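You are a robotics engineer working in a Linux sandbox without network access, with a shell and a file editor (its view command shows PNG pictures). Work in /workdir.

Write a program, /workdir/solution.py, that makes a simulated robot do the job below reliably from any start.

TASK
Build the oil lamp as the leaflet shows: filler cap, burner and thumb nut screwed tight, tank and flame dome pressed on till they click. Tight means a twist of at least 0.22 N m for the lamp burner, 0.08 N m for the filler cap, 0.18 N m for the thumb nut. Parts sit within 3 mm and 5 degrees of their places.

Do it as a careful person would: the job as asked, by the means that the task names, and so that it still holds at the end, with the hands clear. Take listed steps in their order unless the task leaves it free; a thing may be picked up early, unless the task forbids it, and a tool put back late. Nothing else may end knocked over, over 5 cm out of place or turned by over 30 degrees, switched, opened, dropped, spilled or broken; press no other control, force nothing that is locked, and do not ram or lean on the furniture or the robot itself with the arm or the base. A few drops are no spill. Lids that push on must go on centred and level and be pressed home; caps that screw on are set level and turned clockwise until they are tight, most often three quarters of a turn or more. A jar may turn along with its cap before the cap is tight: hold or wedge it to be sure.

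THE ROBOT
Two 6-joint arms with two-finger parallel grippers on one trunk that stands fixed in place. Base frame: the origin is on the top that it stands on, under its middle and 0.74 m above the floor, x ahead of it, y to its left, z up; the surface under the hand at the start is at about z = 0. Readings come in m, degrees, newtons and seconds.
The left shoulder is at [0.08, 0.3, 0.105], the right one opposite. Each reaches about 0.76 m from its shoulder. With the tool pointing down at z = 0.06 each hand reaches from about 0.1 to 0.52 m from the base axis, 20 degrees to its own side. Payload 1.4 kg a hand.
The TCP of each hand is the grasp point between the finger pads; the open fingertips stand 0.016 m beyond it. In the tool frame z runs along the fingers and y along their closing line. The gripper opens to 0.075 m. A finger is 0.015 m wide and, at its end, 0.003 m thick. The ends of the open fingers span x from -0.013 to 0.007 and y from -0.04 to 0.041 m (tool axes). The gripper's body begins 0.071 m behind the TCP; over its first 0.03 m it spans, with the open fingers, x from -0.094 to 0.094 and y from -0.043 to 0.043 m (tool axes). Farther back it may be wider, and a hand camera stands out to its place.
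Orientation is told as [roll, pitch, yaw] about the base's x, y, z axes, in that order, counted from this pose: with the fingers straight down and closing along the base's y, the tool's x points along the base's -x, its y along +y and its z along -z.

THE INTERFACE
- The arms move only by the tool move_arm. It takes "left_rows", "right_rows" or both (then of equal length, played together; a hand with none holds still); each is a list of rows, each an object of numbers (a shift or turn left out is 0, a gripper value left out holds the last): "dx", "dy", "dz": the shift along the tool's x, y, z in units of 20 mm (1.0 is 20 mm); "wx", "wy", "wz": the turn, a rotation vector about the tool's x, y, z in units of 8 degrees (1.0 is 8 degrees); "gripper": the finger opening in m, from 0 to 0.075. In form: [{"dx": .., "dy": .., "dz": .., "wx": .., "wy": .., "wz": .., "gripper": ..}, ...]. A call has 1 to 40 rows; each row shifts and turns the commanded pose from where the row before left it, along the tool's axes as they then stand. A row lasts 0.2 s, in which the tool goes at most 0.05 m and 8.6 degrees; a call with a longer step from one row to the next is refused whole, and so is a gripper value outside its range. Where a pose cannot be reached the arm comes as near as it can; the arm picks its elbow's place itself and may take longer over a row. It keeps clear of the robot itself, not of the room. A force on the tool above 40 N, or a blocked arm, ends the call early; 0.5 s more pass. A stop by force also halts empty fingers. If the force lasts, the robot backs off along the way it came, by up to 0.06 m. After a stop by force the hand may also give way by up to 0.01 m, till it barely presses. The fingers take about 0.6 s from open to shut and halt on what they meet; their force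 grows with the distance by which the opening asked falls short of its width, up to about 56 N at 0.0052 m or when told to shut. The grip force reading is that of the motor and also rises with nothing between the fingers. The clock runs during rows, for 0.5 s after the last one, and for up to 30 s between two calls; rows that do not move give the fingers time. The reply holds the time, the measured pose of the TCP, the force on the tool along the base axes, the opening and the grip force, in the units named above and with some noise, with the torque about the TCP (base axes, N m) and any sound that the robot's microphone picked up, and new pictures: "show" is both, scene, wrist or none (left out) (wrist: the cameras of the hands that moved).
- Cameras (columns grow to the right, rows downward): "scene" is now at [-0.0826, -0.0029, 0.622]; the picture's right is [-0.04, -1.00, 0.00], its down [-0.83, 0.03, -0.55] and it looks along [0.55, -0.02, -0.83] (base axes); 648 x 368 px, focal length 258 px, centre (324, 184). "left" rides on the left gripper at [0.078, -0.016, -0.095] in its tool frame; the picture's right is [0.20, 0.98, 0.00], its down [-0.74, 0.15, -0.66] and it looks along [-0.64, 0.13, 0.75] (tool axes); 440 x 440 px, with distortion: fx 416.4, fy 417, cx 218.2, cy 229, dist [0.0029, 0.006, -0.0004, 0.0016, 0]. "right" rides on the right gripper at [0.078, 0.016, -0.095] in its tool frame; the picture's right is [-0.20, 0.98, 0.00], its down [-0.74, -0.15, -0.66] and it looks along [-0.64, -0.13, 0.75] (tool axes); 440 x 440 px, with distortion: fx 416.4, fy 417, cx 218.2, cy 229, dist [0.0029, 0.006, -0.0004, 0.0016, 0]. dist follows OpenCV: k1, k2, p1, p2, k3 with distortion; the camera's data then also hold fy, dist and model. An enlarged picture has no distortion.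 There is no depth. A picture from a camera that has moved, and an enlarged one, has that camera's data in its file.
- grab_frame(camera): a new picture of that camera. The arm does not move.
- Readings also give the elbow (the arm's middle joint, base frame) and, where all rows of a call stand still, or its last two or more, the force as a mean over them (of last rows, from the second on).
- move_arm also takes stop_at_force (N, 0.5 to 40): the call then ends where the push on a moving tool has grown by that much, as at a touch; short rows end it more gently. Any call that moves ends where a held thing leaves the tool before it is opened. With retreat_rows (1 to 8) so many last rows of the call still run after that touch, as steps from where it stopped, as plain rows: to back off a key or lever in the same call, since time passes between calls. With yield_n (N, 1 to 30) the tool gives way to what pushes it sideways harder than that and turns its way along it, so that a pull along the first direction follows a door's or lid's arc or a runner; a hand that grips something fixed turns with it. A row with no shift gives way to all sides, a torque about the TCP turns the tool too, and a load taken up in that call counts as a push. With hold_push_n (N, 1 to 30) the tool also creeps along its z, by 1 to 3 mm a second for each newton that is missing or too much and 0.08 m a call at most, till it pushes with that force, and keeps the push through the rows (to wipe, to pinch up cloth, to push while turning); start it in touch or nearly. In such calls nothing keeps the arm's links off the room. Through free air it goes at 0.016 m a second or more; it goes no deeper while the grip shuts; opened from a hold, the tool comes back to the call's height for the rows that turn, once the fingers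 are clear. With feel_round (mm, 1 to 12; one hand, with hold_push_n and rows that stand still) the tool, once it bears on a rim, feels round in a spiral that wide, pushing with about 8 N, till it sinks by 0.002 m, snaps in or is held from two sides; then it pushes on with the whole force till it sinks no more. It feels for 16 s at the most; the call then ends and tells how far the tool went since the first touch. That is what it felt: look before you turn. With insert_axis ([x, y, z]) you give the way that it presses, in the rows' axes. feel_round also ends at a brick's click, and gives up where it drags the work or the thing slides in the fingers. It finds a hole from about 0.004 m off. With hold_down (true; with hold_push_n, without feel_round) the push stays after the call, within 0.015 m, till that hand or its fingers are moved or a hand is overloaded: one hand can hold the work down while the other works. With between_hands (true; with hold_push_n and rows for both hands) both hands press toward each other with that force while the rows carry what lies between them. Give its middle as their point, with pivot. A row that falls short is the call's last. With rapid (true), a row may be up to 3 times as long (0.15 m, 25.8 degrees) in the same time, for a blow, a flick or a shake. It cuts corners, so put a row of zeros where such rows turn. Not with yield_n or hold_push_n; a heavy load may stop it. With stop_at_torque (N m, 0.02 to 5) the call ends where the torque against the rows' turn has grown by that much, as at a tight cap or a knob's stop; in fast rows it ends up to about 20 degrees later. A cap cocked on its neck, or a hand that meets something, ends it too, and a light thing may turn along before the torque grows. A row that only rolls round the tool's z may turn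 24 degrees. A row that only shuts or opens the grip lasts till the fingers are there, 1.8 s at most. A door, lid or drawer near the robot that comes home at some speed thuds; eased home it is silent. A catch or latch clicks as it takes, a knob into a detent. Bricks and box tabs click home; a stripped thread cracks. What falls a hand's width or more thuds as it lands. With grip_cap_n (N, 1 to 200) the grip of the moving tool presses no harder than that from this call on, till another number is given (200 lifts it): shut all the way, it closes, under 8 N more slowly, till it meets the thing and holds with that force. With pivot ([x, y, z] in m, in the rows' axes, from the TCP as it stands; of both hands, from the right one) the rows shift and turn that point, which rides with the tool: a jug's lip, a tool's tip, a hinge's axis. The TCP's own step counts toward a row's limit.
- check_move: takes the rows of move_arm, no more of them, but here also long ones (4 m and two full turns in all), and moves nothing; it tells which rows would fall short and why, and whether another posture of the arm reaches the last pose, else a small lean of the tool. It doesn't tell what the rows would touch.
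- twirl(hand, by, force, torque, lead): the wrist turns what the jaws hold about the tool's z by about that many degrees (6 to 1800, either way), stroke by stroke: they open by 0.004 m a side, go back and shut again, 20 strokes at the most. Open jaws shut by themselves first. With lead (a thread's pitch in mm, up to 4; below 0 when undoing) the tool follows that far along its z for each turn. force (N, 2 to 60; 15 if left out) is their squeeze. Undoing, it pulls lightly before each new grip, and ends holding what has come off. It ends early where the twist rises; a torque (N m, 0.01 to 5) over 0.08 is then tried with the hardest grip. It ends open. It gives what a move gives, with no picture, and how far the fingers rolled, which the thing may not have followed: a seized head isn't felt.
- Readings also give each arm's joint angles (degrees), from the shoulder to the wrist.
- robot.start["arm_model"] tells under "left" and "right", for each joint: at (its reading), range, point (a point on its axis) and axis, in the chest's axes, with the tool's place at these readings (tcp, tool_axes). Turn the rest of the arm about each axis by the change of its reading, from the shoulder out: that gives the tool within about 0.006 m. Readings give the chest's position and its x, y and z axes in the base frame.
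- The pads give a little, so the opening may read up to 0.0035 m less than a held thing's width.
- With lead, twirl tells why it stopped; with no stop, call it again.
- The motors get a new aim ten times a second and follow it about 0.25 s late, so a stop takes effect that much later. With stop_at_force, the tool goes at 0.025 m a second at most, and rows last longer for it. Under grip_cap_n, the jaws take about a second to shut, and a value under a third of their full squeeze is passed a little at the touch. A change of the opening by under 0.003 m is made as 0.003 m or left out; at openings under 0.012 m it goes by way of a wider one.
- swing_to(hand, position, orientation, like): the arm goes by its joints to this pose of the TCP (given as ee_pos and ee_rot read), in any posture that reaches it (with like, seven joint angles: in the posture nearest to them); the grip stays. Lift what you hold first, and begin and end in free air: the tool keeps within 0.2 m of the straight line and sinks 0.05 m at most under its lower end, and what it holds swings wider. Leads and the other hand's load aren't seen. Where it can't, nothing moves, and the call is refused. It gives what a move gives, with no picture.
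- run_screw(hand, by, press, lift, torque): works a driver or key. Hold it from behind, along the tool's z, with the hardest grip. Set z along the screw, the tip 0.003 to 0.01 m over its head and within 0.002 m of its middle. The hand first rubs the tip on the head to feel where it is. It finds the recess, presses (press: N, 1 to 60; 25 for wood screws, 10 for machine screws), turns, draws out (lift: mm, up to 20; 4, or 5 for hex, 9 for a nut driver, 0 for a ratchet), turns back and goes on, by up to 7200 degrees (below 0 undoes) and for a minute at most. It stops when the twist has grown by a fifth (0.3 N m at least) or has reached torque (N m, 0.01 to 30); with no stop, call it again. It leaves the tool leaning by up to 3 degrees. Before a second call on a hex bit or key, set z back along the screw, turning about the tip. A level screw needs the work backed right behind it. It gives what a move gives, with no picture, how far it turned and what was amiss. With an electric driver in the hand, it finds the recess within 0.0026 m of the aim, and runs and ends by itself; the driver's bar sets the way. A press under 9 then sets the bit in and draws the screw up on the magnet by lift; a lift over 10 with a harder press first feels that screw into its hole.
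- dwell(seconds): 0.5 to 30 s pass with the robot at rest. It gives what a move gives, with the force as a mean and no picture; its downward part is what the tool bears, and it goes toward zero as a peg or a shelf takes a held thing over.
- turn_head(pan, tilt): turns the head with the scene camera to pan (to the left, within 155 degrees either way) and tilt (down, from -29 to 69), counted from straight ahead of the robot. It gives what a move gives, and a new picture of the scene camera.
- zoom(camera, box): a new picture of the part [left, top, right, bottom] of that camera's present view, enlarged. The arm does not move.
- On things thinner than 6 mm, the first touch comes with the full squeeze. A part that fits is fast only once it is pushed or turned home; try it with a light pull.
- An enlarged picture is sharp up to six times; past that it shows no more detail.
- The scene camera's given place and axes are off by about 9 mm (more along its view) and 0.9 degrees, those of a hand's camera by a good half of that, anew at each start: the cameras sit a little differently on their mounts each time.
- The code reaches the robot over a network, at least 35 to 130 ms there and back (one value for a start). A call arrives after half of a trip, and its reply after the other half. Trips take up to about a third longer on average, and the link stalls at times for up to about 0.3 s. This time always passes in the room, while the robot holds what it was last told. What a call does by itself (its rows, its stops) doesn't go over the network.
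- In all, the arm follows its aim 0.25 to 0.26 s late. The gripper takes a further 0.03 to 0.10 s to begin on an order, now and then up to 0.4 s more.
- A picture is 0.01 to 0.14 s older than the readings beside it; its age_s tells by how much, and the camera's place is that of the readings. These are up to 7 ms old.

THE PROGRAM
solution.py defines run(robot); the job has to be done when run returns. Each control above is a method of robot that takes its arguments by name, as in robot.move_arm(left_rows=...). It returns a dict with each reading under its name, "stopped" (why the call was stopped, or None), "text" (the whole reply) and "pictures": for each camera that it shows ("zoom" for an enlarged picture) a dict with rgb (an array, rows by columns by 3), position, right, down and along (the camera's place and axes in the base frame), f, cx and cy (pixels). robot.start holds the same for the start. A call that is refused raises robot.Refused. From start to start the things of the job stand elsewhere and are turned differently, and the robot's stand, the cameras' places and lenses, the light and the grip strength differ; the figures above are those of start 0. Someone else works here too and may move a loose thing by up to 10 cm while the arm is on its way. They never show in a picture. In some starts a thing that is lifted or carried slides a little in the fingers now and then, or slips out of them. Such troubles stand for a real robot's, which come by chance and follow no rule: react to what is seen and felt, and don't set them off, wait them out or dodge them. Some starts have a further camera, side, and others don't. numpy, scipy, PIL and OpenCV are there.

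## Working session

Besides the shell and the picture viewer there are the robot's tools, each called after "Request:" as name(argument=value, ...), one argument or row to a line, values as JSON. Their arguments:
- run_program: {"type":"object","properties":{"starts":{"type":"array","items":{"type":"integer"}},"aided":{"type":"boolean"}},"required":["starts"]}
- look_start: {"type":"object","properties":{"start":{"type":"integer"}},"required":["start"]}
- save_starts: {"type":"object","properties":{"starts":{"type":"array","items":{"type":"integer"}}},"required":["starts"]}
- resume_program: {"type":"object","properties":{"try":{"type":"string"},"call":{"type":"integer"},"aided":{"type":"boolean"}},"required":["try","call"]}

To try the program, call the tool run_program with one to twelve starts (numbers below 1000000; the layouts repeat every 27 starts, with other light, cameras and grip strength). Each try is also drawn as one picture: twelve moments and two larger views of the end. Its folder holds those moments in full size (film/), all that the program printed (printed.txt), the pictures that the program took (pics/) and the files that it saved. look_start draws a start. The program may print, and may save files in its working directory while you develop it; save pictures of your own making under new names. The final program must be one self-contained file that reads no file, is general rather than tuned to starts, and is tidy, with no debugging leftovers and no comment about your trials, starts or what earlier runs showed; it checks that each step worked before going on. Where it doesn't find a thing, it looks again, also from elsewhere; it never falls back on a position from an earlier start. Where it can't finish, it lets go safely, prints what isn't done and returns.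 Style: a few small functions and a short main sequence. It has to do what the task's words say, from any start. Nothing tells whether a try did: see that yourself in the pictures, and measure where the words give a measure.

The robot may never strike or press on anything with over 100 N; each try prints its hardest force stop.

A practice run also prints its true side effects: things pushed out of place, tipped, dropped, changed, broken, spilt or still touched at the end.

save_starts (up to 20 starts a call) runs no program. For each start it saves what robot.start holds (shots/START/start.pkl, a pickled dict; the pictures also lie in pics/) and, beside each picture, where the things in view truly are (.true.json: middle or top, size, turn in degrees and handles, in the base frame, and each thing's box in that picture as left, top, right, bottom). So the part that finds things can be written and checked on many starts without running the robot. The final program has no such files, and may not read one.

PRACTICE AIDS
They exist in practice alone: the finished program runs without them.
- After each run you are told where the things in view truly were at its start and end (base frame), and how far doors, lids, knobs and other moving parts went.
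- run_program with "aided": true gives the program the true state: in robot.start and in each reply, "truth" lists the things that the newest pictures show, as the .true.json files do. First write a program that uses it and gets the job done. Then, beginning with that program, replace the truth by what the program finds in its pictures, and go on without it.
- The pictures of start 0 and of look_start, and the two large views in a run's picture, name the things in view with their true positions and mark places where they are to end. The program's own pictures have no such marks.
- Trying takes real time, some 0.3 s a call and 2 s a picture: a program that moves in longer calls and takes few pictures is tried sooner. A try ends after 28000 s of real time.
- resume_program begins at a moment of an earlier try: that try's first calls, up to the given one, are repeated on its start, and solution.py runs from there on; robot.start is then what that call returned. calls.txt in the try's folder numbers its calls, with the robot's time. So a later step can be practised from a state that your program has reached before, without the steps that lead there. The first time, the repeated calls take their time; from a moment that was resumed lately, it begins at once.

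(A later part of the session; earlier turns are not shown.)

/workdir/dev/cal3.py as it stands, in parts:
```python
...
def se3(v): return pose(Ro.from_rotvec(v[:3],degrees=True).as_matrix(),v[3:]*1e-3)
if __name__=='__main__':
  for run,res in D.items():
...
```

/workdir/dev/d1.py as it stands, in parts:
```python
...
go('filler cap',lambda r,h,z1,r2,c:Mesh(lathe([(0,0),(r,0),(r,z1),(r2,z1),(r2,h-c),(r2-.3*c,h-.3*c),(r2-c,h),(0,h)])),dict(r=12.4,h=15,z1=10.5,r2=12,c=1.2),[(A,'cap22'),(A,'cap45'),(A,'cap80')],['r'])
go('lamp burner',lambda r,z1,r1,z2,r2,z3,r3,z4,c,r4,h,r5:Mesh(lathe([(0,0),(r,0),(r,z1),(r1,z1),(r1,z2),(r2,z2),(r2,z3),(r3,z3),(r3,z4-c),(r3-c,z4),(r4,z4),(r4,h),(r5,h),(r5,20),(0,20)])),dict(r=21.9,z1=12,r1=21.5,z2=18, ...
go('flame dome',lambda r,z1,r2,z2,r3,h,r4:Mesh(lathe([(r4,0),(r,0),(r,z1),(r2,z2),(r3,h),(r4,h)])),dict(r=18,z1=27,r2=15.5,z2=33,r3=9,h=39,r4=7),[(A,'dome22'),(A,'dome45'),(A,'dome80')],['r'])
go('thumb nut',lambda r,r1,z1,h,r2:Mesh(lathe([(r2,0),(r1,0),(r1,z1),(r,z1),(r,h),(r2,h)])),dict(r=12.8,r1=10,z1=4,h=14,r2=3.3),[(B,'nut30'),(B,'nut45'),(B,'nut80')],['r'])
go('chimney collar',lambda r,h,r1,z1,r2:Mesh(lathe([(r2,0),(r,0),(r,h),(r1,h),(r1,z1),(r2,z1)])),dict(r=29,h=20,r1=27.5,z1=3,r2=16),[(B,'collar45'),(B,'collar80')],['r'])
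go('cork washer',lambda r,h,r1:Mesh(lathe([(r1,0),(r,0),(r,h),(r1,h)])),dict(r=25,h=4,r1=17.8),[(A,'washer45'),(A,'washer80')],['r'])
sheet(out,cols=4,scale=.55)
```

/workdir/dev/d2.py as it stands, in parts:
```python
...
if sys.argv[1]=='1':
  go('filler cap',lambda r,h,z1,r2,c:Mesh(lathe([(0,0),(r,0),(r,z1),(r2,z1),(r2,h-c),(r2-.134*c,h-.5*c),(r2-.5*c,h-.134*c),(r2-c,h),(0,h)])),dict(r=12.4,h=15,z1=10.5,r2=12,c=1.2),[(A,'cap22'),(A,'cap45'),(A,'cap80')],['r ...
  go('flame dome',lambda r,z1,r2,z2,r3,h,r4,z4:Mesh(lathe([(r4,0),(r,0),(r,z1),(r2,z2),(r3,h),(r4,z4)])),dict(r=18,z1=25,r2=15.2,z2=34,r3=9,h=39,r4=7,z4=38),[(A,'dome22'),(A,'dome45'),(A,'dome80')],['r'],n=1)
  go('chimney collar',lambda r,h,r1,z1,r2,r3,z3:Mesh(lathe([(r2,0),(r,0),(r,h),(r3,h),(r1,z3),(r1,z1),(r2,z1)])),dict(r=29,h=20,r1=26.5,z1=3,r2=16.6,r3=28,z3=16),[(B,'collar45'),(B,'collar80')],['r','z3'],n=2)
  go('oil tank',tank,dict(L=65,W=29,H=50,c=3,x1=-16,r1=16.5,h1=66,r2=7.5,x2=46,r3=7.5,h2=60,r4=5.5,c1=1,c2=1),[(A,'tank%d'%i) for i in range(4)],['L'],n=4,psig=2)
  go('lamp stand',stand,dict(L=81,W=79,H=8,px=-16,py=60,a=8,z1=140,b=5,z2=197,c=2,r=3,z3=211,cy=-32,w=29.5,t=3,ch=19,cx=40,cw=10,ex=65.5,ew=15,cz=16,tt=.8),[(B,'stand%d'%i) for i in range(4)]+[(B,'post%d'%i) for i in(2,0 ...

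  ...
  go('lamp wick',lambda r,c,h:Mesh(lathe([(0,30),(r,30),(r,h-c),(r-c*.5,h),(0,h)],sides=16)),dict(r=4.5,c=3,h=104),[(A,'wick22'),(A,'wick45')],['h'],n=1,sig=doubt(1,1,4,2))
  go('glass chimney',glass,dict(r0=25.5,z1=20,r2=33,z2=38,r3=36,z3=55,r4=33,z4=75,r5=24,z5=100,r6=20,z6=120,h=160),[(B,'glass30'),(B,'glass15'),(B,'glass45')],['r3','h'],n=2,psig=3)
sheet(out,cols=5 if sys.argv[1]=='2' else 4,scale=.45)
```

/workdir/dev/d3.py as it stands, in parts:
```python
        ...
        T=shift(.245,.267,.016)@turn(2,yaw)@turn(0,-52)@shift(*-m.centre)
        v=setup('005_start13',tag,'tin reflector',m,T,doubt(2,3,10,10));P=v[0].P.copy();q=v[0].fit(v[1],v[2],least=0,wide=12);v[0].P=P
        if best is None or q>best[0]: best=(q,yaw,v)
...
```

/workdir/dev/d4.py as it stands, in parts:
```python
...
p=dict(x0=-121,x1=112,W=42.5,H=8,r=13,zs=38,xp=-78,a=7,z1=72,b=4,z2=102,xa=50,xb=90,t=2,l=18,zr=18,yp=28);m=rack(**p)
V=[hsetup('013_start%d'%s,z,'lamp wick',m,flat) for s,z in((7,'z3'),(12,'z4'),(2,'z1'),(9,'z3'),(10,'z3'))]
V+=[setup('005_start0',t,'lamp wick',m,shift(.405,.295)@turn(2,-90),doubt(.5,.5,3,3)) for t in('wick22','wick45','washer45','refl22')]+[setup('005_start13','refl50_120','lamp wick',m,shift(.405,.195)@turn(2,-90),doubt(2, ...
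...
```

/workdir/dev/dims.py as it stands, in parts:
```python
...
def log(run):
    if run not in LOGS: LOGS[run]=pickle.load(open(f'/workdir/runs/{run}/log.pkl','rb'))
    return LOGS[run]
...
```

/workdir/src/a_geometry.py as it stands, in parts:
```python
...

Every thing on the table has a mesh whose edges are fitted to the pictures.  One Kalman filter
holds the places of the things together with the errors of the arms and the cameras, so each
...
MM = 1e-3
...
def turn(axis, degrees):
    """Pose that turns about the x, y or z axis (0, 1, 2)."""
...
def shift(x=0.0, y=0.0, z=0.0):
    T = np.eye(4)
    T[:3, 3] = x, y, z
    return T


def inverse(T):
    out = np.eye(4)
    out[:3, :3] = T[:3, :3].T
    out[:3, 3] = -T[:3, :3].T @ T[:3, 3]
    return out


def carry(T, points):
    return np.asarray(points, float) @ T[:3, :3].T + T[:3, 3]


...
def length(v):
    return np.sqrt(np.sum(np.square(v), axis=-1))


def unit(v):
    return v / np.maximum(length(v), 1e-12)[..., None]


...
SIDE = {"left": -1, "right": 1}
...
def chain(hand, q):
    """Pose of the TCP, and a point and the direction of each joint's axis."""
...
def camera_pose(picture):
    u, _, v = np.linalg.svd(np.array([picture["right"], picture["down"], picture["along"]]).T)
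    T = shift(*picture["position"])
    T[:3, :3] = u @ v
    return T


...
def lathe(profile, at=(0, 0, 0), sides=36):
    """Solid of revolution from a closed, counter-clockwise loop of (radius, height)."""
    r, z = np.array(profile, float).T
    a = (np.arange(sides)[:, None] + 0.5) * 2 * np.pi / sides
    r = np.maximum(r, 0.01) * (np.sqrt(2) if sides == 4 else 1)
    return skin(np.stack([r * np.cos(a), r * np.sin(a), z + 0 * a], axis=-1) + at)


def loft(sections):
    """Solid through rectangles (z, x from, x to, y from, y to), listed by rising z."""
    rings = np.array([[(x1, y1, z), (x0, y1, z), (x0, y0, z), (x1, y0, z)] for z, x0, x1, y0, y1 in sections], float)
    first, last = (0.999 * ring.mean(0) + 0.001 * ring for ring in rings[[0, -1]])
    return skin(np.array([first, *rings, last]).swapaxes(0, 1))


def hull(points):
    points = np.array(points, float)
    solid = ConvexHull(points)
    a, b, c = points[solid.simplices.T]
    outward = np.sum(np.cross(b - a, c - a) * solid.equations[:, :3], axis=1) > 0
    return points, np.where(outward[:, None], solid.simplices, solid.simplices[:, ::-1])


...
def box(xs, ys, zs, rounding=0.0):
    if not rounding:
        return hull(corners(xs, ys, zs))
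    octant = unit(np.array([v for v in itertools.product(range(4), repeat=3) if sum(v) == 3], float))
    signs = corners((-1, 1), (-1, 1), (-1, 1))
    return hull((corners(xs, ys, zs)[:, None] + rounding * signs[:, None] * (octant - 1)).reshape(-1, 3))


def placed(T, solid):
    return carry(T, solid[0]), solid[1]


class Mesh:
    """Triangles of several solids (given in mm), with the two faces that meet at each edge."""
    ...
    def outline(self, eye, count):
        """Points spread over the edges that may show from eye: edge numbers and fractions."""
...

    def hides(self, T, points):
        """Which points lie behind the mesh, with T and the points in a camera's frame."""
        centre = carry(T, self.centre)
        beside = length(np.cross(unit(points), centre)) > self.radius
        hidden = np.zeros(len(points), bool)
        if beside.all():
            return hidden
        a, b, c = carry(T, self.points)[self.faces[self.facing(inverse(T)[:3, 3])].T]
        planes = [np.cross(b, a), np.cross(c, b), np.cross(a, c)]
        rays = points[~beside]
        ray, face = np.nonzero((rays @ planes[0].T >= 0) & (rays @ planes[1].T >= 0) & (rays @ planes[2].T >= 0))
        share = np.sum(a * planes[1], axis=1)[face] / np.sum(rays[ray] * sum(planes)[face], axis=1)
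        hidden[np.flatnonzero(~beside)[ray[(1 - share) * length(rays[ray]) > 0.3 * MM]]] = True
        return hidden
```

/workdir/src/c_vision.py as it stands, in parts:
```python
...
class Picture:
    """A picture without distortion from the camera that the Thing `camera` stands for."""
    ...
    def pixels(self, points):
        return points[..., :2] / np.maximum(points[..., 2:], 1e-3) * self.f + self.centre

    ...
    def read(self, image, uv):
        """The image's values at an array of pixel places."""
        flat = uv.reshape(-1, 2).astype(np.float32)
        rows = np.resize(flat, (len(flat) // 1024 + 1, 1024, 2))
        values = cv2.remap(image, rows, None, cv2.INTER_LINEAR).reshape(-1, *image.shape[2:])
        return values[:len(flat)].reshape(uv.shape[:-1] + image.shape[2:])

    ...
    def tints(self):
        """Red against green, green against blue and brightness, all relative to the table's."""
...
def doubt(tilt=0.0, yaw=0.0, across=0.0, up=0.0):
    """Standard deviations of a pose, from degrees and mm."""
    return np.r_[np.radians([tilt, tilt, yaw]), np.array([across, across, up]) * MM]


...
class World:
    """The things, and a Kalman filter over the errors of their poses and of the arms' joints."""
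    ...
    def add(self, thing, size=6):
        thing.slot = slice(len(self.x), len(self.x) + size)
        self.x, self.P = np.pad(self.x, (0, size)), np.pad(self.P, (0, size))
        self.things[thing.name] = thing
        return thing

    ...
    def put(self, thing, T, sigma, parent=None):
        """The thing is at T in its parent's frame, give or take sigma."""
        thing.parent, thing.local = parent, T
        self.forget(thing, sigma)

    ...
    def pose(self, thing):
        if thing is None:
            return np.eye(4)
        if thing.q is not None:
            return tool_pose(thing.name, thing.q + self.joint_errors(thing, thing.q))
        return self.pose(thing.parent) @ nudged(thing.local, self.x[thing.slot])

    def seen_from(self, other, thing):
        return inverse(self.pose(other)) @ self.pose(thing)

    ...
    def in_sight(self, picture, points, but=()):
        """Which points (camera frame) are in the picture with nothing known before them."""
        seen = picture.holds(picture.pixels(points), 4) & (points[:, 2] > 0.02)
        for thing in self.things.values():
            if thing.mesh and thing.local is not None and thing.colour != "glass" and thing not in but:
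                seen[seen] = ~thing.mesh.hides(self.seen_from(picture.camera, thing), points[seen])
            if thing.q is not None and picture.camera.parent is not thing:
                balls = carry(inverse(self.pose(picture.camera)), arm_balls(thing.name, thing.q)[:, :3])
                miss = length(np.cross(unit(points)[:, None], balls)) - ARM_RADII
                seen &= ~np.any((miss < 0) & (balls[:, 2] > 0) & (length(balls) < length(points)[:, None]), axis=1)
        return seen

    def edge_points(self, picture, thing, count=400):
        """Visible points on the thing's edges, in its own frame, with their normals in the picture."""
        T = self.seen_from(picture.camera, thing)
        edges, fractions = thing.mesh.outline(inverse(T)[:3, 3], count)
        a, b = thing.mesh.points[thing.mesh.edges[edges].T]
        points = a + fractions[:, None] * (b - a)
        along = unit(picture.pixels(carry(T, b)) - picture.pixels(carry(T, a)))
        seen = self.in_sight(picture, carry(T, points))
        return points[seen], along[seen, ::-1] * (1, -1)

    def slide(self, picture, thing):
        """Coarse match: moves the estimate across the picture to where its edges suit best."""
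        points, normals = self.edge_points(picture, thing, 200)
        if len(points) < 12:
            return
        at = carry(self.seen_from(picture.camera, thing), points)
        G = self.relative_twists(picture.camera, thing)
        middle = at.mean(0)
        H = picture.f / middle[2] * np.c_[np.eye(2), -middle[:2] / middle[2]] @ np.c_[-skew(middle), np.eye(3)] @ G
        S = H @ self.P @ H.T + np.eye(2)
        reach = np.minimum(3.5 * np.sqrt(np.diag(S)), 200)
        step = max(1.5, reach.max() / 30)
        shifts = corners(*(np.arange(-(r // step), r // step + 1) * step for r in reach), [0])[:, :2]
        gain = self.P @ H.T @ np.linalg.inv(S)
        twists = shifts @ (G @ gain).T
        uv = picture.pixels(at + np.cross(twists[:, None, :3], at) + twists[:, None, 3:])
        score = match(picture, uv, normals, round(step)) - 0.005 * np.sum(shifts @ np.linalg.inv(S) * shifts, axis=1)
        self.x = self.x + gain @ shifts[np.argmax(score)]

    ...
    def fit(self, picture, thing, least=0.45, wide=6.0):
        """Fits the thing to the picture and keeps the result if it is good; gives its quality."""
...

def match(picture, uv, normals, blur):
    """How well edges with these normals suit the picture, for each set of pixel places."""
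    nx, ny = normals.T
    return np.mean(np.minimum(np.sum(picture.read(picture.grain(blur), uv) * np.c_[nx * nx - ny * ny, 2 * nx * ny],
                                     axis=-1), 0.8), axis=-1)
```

View /tmp/a.png

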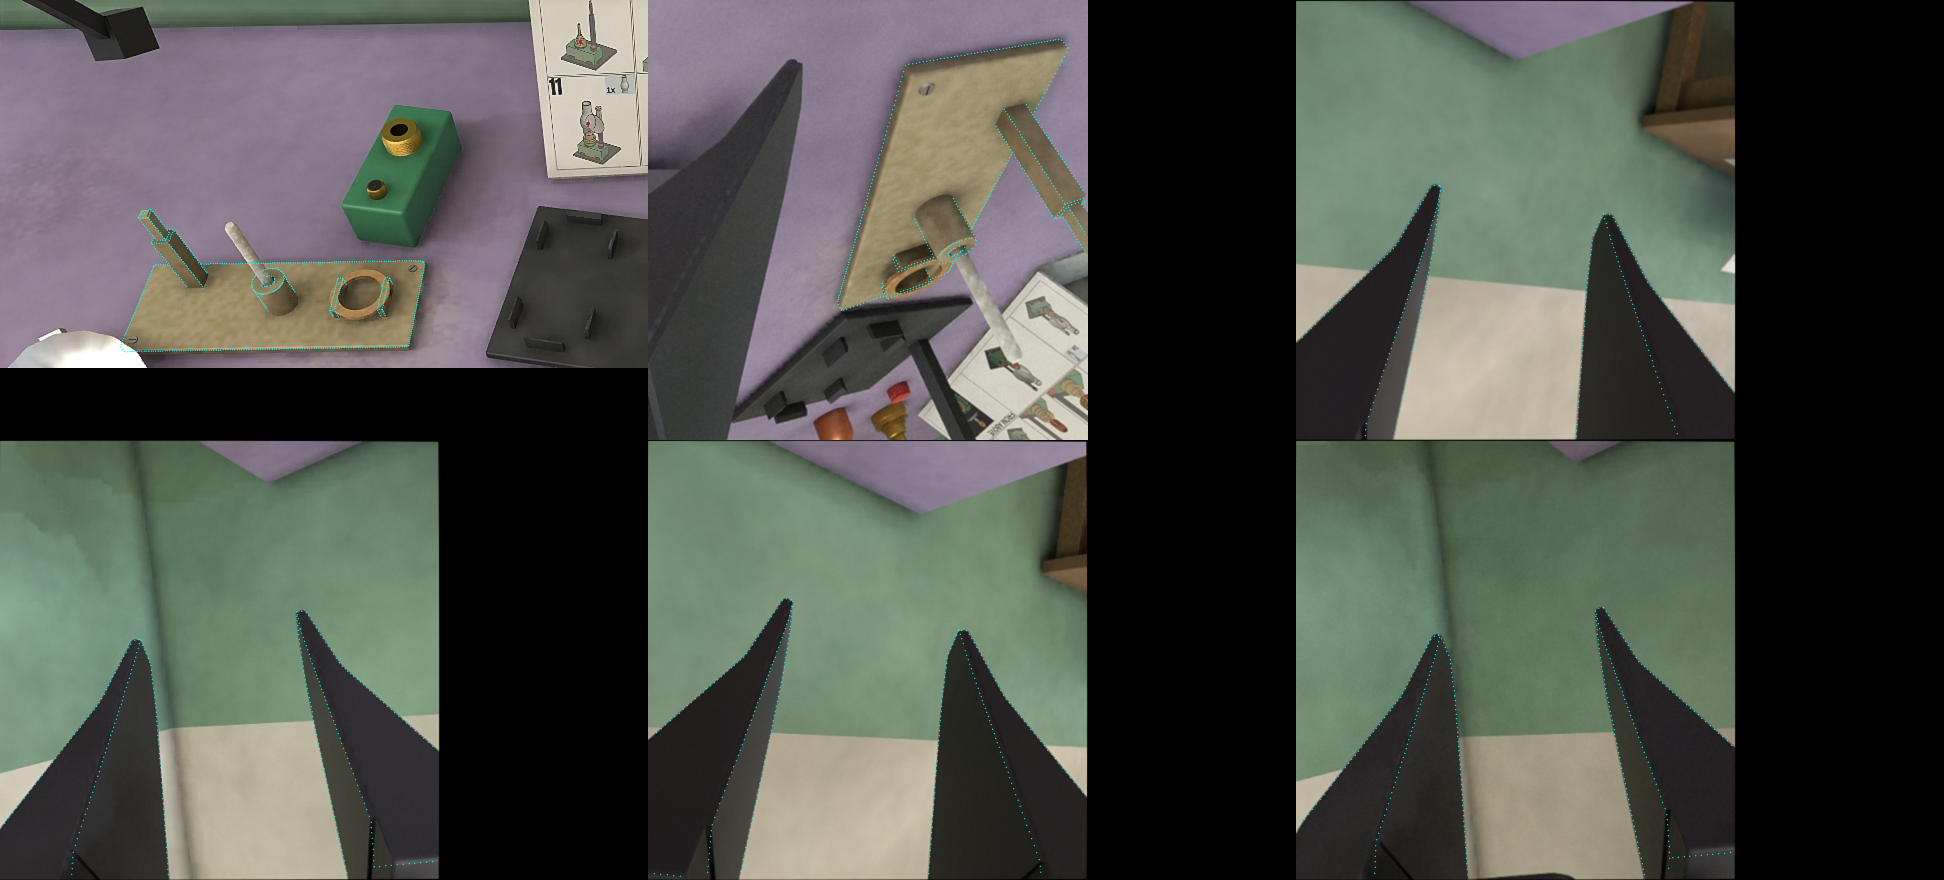

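```bash
cd /workdir/src; cat > b_things.py <<'E'
from a_geometry import *


# ---------------------------------------------------------------- the things

TABLE_TINT = np.array([0.1, -0.2, 5.0])
COLOURS = {  # ranges of log red/green, log green/blue and log brightness, relative to the table's
    "black": ((-0.2, -0.02), (0.12, 0.3), (-2.0, -0.5)),
    "green": ((-1.3, -0.5), (0.3, 0.7), (-1.2, 0.2)),
    "red": ((0.6, 1.6), (0.1, 0.4), (-1.2, 0.2)),
    "brass": ((0.05, 0.5), (0.7, 2.0), (-1.5, 0.5)),
    "copper": ((0.3, 1.0), (0.35, 0.9), (-1.3, 0.3)),
    "cork": ((0.1, 0.4), (0.42, 0.75), (-0.7, 0.3)),
    "wood": ((-0.05, 0.12), (0.38, 0.65), (-0.6, 0.3)),
    "white": ((-0.12, 0.02), (0.18, 0.36), (0.0, 0.9)),
    "glass": ((-0.25, -0.06), (0.02, 0.2), (-0.45, 0.2)),
    "mirror": ((-0.5, -0.03), (0.07, 0.6), (-0.8, 1.0)),
}


class Thing:
    """A part, a fixture, a hand or a camera, posed in its parent's frame."""

    def __init__(self, name, mesh=None, colour=None, blocks=()):
        self.name, self.mesh, self.colour, self.blocks = name, mesh, colour, list(blocks)
        self.parent = self.local = self.slot = self.q = self.table = None


def block(xs, ys, zs, T=np.eye(4), rounded=False):
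    """A box (mm) that the arms keep clear of."""
    low, high = np.array([xs, ys, zs], float).T * MM
    return T @ shift(*(low + high) / 2), (high - low) / 2, rounded


def drum(radius, zs, x=0, y=0, T=np.eye(4)):
    """An upright cylinder (mm) that the arms keep clear of."""
    return block((x - radius, x + radius), (y - radius, y + radius), zs, T, True)


def make_stand():
    def clip(T, half, out):
        return placed(T, loft([(z, -half, half, out + lead, out + 3) for z, lead in ((5, 0), (18, 0), (23.5, 2.9))]))

    bay = shift(0, -32)
    clips = [clip(bay @ turn(2, a) @ shift(x), 12, 29.8) for a in (0, 180) for x in (-42, 42)]
    clips += [clip(bay @ turn(2, a), 16.8, 66.1) for a in (90, 270)]
    post = lathe([(0, 5), (7, 5), (7, 151), (4, 151), (4, 197.4), (2.9, 199.2), (0, 199.2)], (-16, 61, 0), 4)
    stud = lathe([(0, 190), (2.95, 190), (2.95, 210), (2, 211), (0, 211)], (-16, 61, 0), 16)
    return Thing("stand", Mesh(box((-81, 81), (-79, 79), (0, 10), 1.5), post, stud, *clips), "black",
                 [block((-81, 81), (-79, 79), (0, 10)), block((-69, 69), (-62, -2), (10, 23.5)),
                  block((-23, -9), (54, 68), (10, 151)), block((-20, -12), (57, 65), (151, 211))])


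def make_tank():
    neck = lathe([(7.7, 40), (16.9, 40), (16.9, 64.2), (15.1, 66), (7.7, 66)], (-16, 0, 0))
    filler = lathe([(5.4, 40), (7.7, 40), (7.7, 59), (6.6, 60), (5.4, 60)], (46, 0, 0), 24)
    return Thing("tank", Mesh(box((-65, 65), (-29, 29), (0, 49.9), 3.5), neck, filler), "green",
                 [block((-65, 65), (-29, 29), (0, 50)), drum(17, (50, 66), -16), drum(8, (50, 60), 46)])


def make_reflector():
    facing = turn(0, 90)
    dish = lathe([(0, 29.3), (25, 31.1), (50, 36.5), (50, 37.6), (25, 32.2), (0, 30.4)], (0, -6.9, 0), 24)
    sleeve = lathe([(4.25, 0), (7.75, 0), (7.75, 48.1), (4.25, 48.1)], sides=4)
    return Thing("reflector", Mesh(sleeve, box((-6, 6), (-29.6, -7), (0.1, 3.4)), placed(facing, dish)), "mirror",
                 [block((-8, 8), (-8, 8), (0, 48)), drum(50, (35, 38), 0, -7, facing), drum(35, (29, 35), 0, -7, facing)])


def make_rack():
    socket = lathe([(5.5, 5), (13, 5), (13, 38.5), (5.5, 38.5)], sides=20)
    peg = lathe([(0, 5), (7, 5), (7, 69), (3.9, 69), (3.9, 98), (0, 98)], (-80, 25, 0), 4)
    rails = [((x - 2, x + 2), (-17, 17), (5, 18)) for x in (50, 90)]
    board = ((-124, 114), (-43, 43), (0, 8))
    return Thing("rack", Mesh(box(*board, 1.5), socket, peg, *(box(*rail) for rail in rails)), "wood",
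                 [block(*board), drum(13, (8, 38.5)), block((-87, -73), (18, 32), (8, 98)), *(block(*r) for r in rails)])


def make_leaflet():
    sheet = hull([(x, y + dy, z) for x in (-210, 210) for y, z in ((-95, 1.5), (55.5, 262)) for dy in (0, 1)])
    leaning = shift(0, -0.096) @ turn(0, -30)
    return Thing("leaflet", Mesh(sheet), "white",
                 [block((-210, 210), (0, 80), (0, 305), leaning), block((-210, 210), (-10, 100), (0, 150))])


def make_round(name, colour, profile, *drums, sides=36):
    return Thing(name, Mesh(lathe(profile, sides=sides)), colour, [drum(r, (z0, z1)) for r, z0, z1 in drums])


def make_things():
    return [
        make_leaflet(), make_stand(), make_tank(), make_rack(), make_reflector(),
        make_round("cap", "red", [(0, 0), (12.4, 0), (12.4, 10.9), (12.2, 10.9), (12.2, 13.1), (12, 13.8),
                                  (11.5, 14.3), (10.8, 14.5), (0, 14.5)], (12.5, 0, 15)),
        make_round("washer", "cork", [(17.75, 0), (25, 0), (25, 3.5), (17.75, 3.5)], (25, 0, 3.5)),
        make_round("burner", "brass", [(0, 0), (22, 0), (22, 18), (16, 18), (16, 24), (13, 24), (13, 33), (12, 34),
                                       (8, 34), (8, 44), (6.75, 44), (5.5, 38), (5.5, 20), (0, 20)],
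                   (22, 0, 18), (16, 18, 24), (13, 24, 34), (8, 34, 44)),
        make_round("wick", "white", [(0, 0), (3, 0), (4.55, 3), (4.55, 101), (3, 104), (0, 104)], (4.5, 0, 104), sides=16),
        make_round("collar", "brass", [(16.6, 0), (29, 0), (29, 19.1), (28.1, 19.6), (26.2, 16), (26.2, 4), (16.6, 4)],
                   (29, 0, 20)),
        make_round("dome", "copper", [(7, 0), (18, 0), (18, 25), (15.2, 34), (9.05, 39.2), (7, 38.15)], (18, 0, 39)),
        make_round("nut", "brass", [(3.3, 0), (7.5, 0), (7.5, 4.2), (12.8, 4.2), (12.8, 14), (3.3, 14)], (13, 0, 14)),
        make_round("chimney", "glass", [(0, 0), (25.4, 0), (25.4, 25.5), (33.2, 43.5), (36, 60.5), (32.6, 78.3),
                                        (22.5, 104.8), (19.9, 119.5), (19.9, 160), (0, 160)],
                   (26, 0, 28), (36, 28, 85), (30, 85, 105), (21, 105, 160)),
    ]


FINGER = [(-62, -70, 5.9, 1.8, 24.9), (-54.3, -66.6, 6.4, 3.3, 24.9), (-12.2, -29.2, 6.4, 0.75, 7.4),
          (6.1, -13.1, 6.2, 0, 4.2), (16, -4.9, 5.5, 0.2, 2.9)]


def finger_mesh(gap):
    half = gap / MM / 2
    return Mesh(loft([(z, x0, x1, half + y0, half + y1) for z, x0, x1, y0, y1 in FINGER]),
                loft([(z, x0, x1, -half - y1, -half - y0) for z, x0, x1, y0, y1 in FINGER]))


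FINGER_BALLS = np.array([(x, y, z, r) for z, y, r, xs in (
    (13, 1.5, 3, (3, -3)), (5, 2, 3.5, (3, -4, -10)), (-3, 2.5, 4, (2, -8, -17)), (-12, 4, 5, (1, -11, -24)),
    (-25, 7, 8, (-1, -17, -33)), (-41, 11, 10, (-4, -25, -46)), (-59, 14, 12, (-6, -32, -58, -84))) for x in xs]) * MM
BODY_BALLS = np.array([(x, y, -92, 23) for x in (-72, -44, -16) for y in (-24, 24)]
                      + [(-44, 0, z, 38) for z in (-125, -160)]) * MM
STALK_BALLS = np.array([(82, 16, -102, 23), (55, 11, -112, 12), (30, 7, -120, 12), (5, 3, -128, 12)]) * MM
LINK_SHARES = np.array([(2, 1, 0.25), (2, 1, 0.5), (2, 1, 0.75), (2, 3, 0), (2, 3, 0.25), (2, 3, 0.5), (2, 3, 0.75),
                        (3, 4, 0), (3, 4, 1)])
LINK_RADII = np.array([45, 45, 45, 60, 55, 50, 50, 55, 45]) * MM


def hand_balls(hand, gap):
    """Balls (x, y, z, radius) that cover the gripper and its camera, in the tool's frame."""
    finger = FINGER_BALLS + (0, gap / 2, 0, 0)
    return np.vstack([finger, finger * (1, -1, 1, 1), BODY_BALLS, STALK_BALLS * (1, SIDE[hand], 1, 1)])


def arm_balls(hand, q, balls):
    """Those balls, and others along the arm's links, in the base frame."""
    T, joints, _ = chain(hand, q)
    a, b = joints[LINK_SHARES[:, :2].T.astype(int)]
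    return np.vstack([np.c_[carry(T, balls[:, :3]), balls[:, 3]], np.c_[a + LINK_SHARES[:, 2:] * (b - a), LINK_RADII]])
E
python3 - <<'E'
s=open('c_vision.py').read()
s=s.replace('''                balls = carry(inverse(self.pose(picture.camera)), arm_balls(thing.name, thing.q)[:, :3])
                miss = length(np.cross(unit(points)[:, None], balls)) - ARM_RADII
                seen &= ~np.any((miss < 0) & (balls[:, 2] > 0) & (length(balls) < length(points)[:, None]), axis=1)
''','''                balls = arm_balls(thing.name, thing.q, hand_balls(thing.name, 0)[2 * len(FINGER_BALLS):])
                at = carry(inverse(self.pose(picture.camera)), balls[:, :3])
                before = (at[:, 2] > 0) & (length(at) < length(points)[:, None])
                seen &= ~np.any(before & (length(np.cross(unit(points)[:, None], at)) < balls[:, 3]), axis=1)
''')
s=s.replace('''

def match(picture''','''
    # ------------------------------------------------------------ searching

    def colour_share(self, picture, thing):
        """How much of the thing's visible surface has the colour that it should have."""
        T = self.seen_from(picture.camera, thing)
        points = carry(T, thing.mesh.surface(inverse(T)[:3, 3], 150))
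        points = points[self.in_sight(picture, points)]
        return picture.read(picture.likeness(thing.colour), picture.pixels(points)).mean() if len(points) else 0.0

    def guesses(self, picture, thing, rests, spots, step):
        """Scores and poses, best first, of the thing lying in one of the rests at one of the spots."""
        view = inverse(self.pose(picture.camera))
        mesh, likeness = thing.mesh, picture.likeness(thing.colour)
        middles = carry(view, spots + carry(rests[0], mesh.centre))
        if not len(spots) or middles[:, 2].max() < 0.03:
            return []
        scale = picture.f / np.median(middles[middles[:, 2] > 0.03, 2])
        nearby = cv2.blur(likeness, (int(1.2 * mesh.radius * scale) + 1,) * 2)
        spots = spots[(picture.read(nearby, picture.pixels(middles)) > 0.06) & (middles[:, 2] > 0.03)]
        cell = np.unique(spots // (0.16 * picture.f / scale), axis=0, return_inverse=True)[1].ravel()
        found = []
        for group, rest in itertools.product([spots[cell == c] for c in np.unique(cell)], rests):
            T = view @ shift(*group.mean(0)) @ rest
            eye, moves = inverse(T)[:3, 3], (group - group.mean(0))[:, None] @ view[:3, :3].T
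            inside = carry(T, mesh.surface(eye, 40))
            colour = picture.read(likeness, picture.pixels(inside[~mesh.hides(T, inside)] + moves)).mean(1)
            good = np.flatnonzero(colour > max(0.12, 0.5 * colour.max()))
            if len(good):
                points, normals = edge_points(picture, mesh, T, 120)
                seen = ~mesh.hides(T, carry(T, points))
                uv = picture.pixels(carry(T, points[seen]) + moves[good])
                score = match(picture, uv, normals[seen], int(np.ceil(0.7 * step * scale))) + 0.3 * colour[good]
                found.append((score.max(), shift(*group[good[score.argmax()]]) @ rest))
        return sorted(found, key=lambda guess: -guess[0])

    def search(self, picture, thing, rests, spots, step, sigma, tries=6):
        """Tries the best guesses in turn; gives the merit and the fitted pose of each."""
        saved = self.x.copy(), self.P.copy(), thing.parent, thing.local
        tried, results = [], []
        for _, T in self.guesses(picture, thing, rests, spots, step):
            if len(tried) < tries and all(apart(thing.mesh, T, other) > 0.3 * thing.mesh.radius for other in tried):
                tried.append(T)
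                self.put(thing, T, sigma)
                quality = self.fit(picture, thing, 0.2)
                if quality:
                    results.append((quality * (0.4 + 0.6 * self.colour_share(picture, thing)), self.pose(thing)))
                self.x, self.P, thing.parent, thing.local = saved[0].copy(), saved[1].copy(), *saved[2:]
        return sorted(results, key=lambda result: -result[0])


def apart(mesh, A, B):
    """How far the mesh's points lie apart in two poses, on average."""
    return length(carry(A, mesh.points[::7]) - carry(B, mesh.points[::7])).mean()


def edge_points(picture, mesh, T, count):
    """Points on the edges of a mesh posed at T before the camera, and their normals in the picture."""
    edges, fractions = mesh.outline(inverse(T)[:3, 3], count)
    a, b = mesh.points[mesh.edges[edges].T]
    along = unit(picture.pixels(carry(T, b)) - picture.pixels(carry(T, a)))
    return a + fractions[:, None] * (b - a), along[:, ::-1] * (1, -1)


def match(picture''')
old=s[s.index('        edges, fractions = thing.mesh.outline'):s.index('    def slide(')]
s=s.replace(old,'''        points, normals = edge_points(picture, thing.mesh, T, count)
        seen = self.in_sight(picture, carry(T, points))
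        return points[seen], normals[seen]

''')
open('c_vision.py','w').write(s)
s=open('a_geometry.py').read()
s=s.replace('''    def hides(self''','''    def surface(self, eye, count):
        """Points spread over the faces that are turned to eye."""
        seen = np.cumsum(self.areas * np.maximum(np.sum(self.normals * unit(eye - self.middles), axis=1), 0))
        faces = self.faces[np.searchsorted(seen, (np.arange(count) + 0.5) * seen[-1] / count)]
        shares = np.random.default_rng(0).dirichlet((1.5, 1.5, 1.5), count)
        return np.sum(self.points[faces] * shares[..., None], axis=1)

    def hides(self''')
open('a_geometry.py','w').write(s)
E
cat > /workdir/dev/s1.py <<'E'
from dims import *
TN={'leaflet':'leaflet','stand':'lamp stand','tank':'oil tank','rack':'lamp wick','reflector':'tin reflector','cap':'filler cap','washer':'cork washer','burner':'lamp burner','wick':'lamp wick','collar':'chimney collar','dome':'flame dome','nut':'thumb nut','chimney':'glass chimney'}
def mosaic(L):
    p=L[1]['pictures']['scene'];f=p['f']*3;c=(np.array([p['cx'],p['cy']])+.5)*3-.5
    out=cv2.resize(np.asarray(p['rgb']).astype(np.uint8),None,fx=3,fy=3,interpolation=cv2.INTER_CUBIC)
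    for e in L[2:8]:
        z=e['pictures']['zoom'];k=f/z['f'];M=np.array([[k,0,c[0]-k*z['cx']],[0,k,c[1]-k*z['cy']]])
        cv2.warpAffine(np.asarray(z['rgb']).astype(np.uint8),M,out.shape[1::-1],out,cv2.INTER_CUBIC,cv2.BORDER_TRANSPARENT)
    return dict(p,rgb=out,f=f,cx=c[0],cy=c[1])
def truepose(th,t):
    if th.name=='reflector': return shift(*t['centre'])@turn(2,t['yaw'])@turn(0,-t['tilt'])@shift(*-th.mesh.centre)
    return shift(*t['centre'][:2],0 if th.name=='rack' else t['centre'][2]-t['size'][2]/2)@turn(2,t['yaw'])
if __name__=='__main__':
  S={}
  for s in(0,1,2,3,4,6,7,8,9,10,11,12):
    L=log('013_start%d'%s);tr={t['name']:t for e in L[:2] for t in e['truth']};d=mosaic(L)
    w=World();cam=w.add(Thing('head'));w.put(cam,camera_pose(d),doubt(.9,.9,8,8));pic=Picture(cam,d);T=[w.add(t) for t in make_things()];o=[]
    for th in T: w.put(th,truepose(th,tr[TN[th.name]]),doubt(10,10,5,5) if th.name in('reflector','washer') else doubt(0,.5,.5))
    for th in T:
        q=w.fit(pic,th,0);o.append(q)
        X=w.seen_from(cam,th);P=carry(X,th.mesh.surface(inverse(X)[:3,3],150));P=P[w.in_sight(pic,P)]
        S.setdefault(th.name,[]).append(pic.read(pic.tints(),pic.pixels(P)))
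    print(s,np.array(o),cam.table,tr['tin reflector']['tilt'],tr['cork washer']['tilt'],(w.x[:6]*[57,57,57,1e3,1e3,1e3]).round(1))
  for n,v in S.items(): print('%-9s'%n,np.percentile(np.vstack(v),[10,50,90],axis=0).T.ravel())
E
cd /workdir/dev; time python3 s1.py
```

```text
0 [0.81 0.42 0.58 0.57 0.66 0.59 0.67 0.54 0.72 0.59 0.57 0.62 0.36] [ 0.14 -0.14  4.88] 45 0 [ 0.1  1.4 -0.5 13.  -1.  -2. ]
1 [0.81 0.52 0.68 0.69 0.74 0.7  0.69 0.54 0.78 0.65 0.62 0.59 0.37] [ 0.11 -0.14  5.01] 52 0 [  0.5  -0.1  -0.7   6.8 -10.8  15.2]
2 [0.83 0.39 0.62 0.68 0.37 0.55 0.67 0.49 0.74 0.59 0.61 0.62 0.29] [ 0.09 -0.16  4.86] 90 0 [ 0.9 -0.2 -0.8 -1.9 -2.3  6.8]
3 [0.81 0.56 0.65 0.62 0.72 0.59 0.78 0.57 0.81 0.64 0.66 0.74 0.35] [ 0.13 -0.11  4.92] 52 14 [ 0.6  0.8 -0.  -3.3 -7.2  5. ]
4 [0.79 0.39 0.56 0.69 0.69 0.7  0.71 0.51 0.77 0.53 0.64 0.62 0.36] [ 0.15 -0.11  4.95] 52 0 [ 0.1  0.6  0.6  4.9 -1.7 14.5]
6 [0.79 0.56 0.69 0.46 0.67 0.63 0.68 0.54 0.78 0.59 0.7  0.66 0.43] [ 0.13 -0.11  4.97] 52 0 [-0.3  1.6  0.  -2.8  1.8 19.5]
7 [0.81 0.46 0.69 0.6  0.84 0.55 0.69 0.57 0.79 0.64 0.63 0.68 0.42] [ 0.12 -0.11  4.94] 52 0 [ 0.6 -0.1 -0.7  6.5 -7.1  0.1]
8 [0.76 0.46 0.6  0.63 0.61 0.68 0.61 0.51 0.7  0.51 0.57 0.59 0.33] [ 0.1  -0.13  4.99] 52 14 [ 0.3 -0.1  1.   9.4 -1.9 -3.8]
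9 [0.72 0.5  0.74 0.7  0.69 0.6  0.7  0.59 0.74 0.56 0.69 0.73 0.38] [ 0.13 -0.13  5.02] 52 0 [ -0.6  -0.6  -0.1 -10.2 -14.5  14.5]
10 [0.86 0.53 0.63 0.66 0.84 0.64 0.9  0.64 0.68 0.59 0.65 0.67 0.41] [ 0.12 -0.12  4.89] 52 0 [ 0.7  0.6 -0.  -6.3 -7.6 14. ]
11 [0.76 0.47 0.66 0.7  0.85 0.54 0.71 0.51 0.73 0.55 0.61 0.65 0.36] [ 0.11 -0.12  5.03] 52 0 [ 0.6 -0.2 -0.8 12.4 -6.1  8.6]
12 [0.67 0.41 0.71 0.63 0.61 0.59 0.68 0.52 0.63 0.52 0.58 0.64 0.34] [ 0.13 -0.15  5.04] 52 0 [ 0.2 -0.1  0.5 -4.9 -3.1  0.2]
leaflet   [-0.11 -0.09 -0.07  0.18  0.19  0.28 -0.38  0.32  0.41]
stand     [-0.12 -0.11 -0.09  0.14  0.17  0.19 -1.05 -0.82 -0.71]
tank      [-0.68 -0.59  0.03  0.28  0.45  0.81 -0.85 -0.46 -0.23]
rack      [-0.02 -0.01  0.02  0.37  0.4   0.43 -0.55 -0.1   0.05]
reflector [-0.18 -0.11 -0.02  0.08  0.14  0.27 -0.47 -0.06  0.61]
cap       [ 0.56  0.88  0.94  0.07  0.22  0.29 -0.84 -0.52 -0.38]
washer    [ 0.11  0.13  0.15  0.49  0.52  0.55 -0.5  -0.12 -0.05]
burner    [ 0.11  0.19  0.29  0.48  0.95  1.42 -1.   -0.75 -0.4 ]
wick      [-0.08 -0.07 -0.05  0.17  0.22  0.26 -0.19  0.12  0.28]
collar    [ 0.12  0.22  0.3   0.38  0.94  1.44 -1.08 -0.81 -0.53]
dome      [ 0.25  0.43  0.52  0.13  0.4   0.55 -1.   -0.77 -0.29]
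nut       [ 0.07  0.12  0.19  0.38  0.86  1.01 -0.8  -0.56 -0.33]
chimney   [-0.12 -0.07 -0.03  0.01  0.05  0.18 -0.42 -0.23 -0.07]
real	0m8.482s
user	0m12.769s
sys	0m0.383s
```

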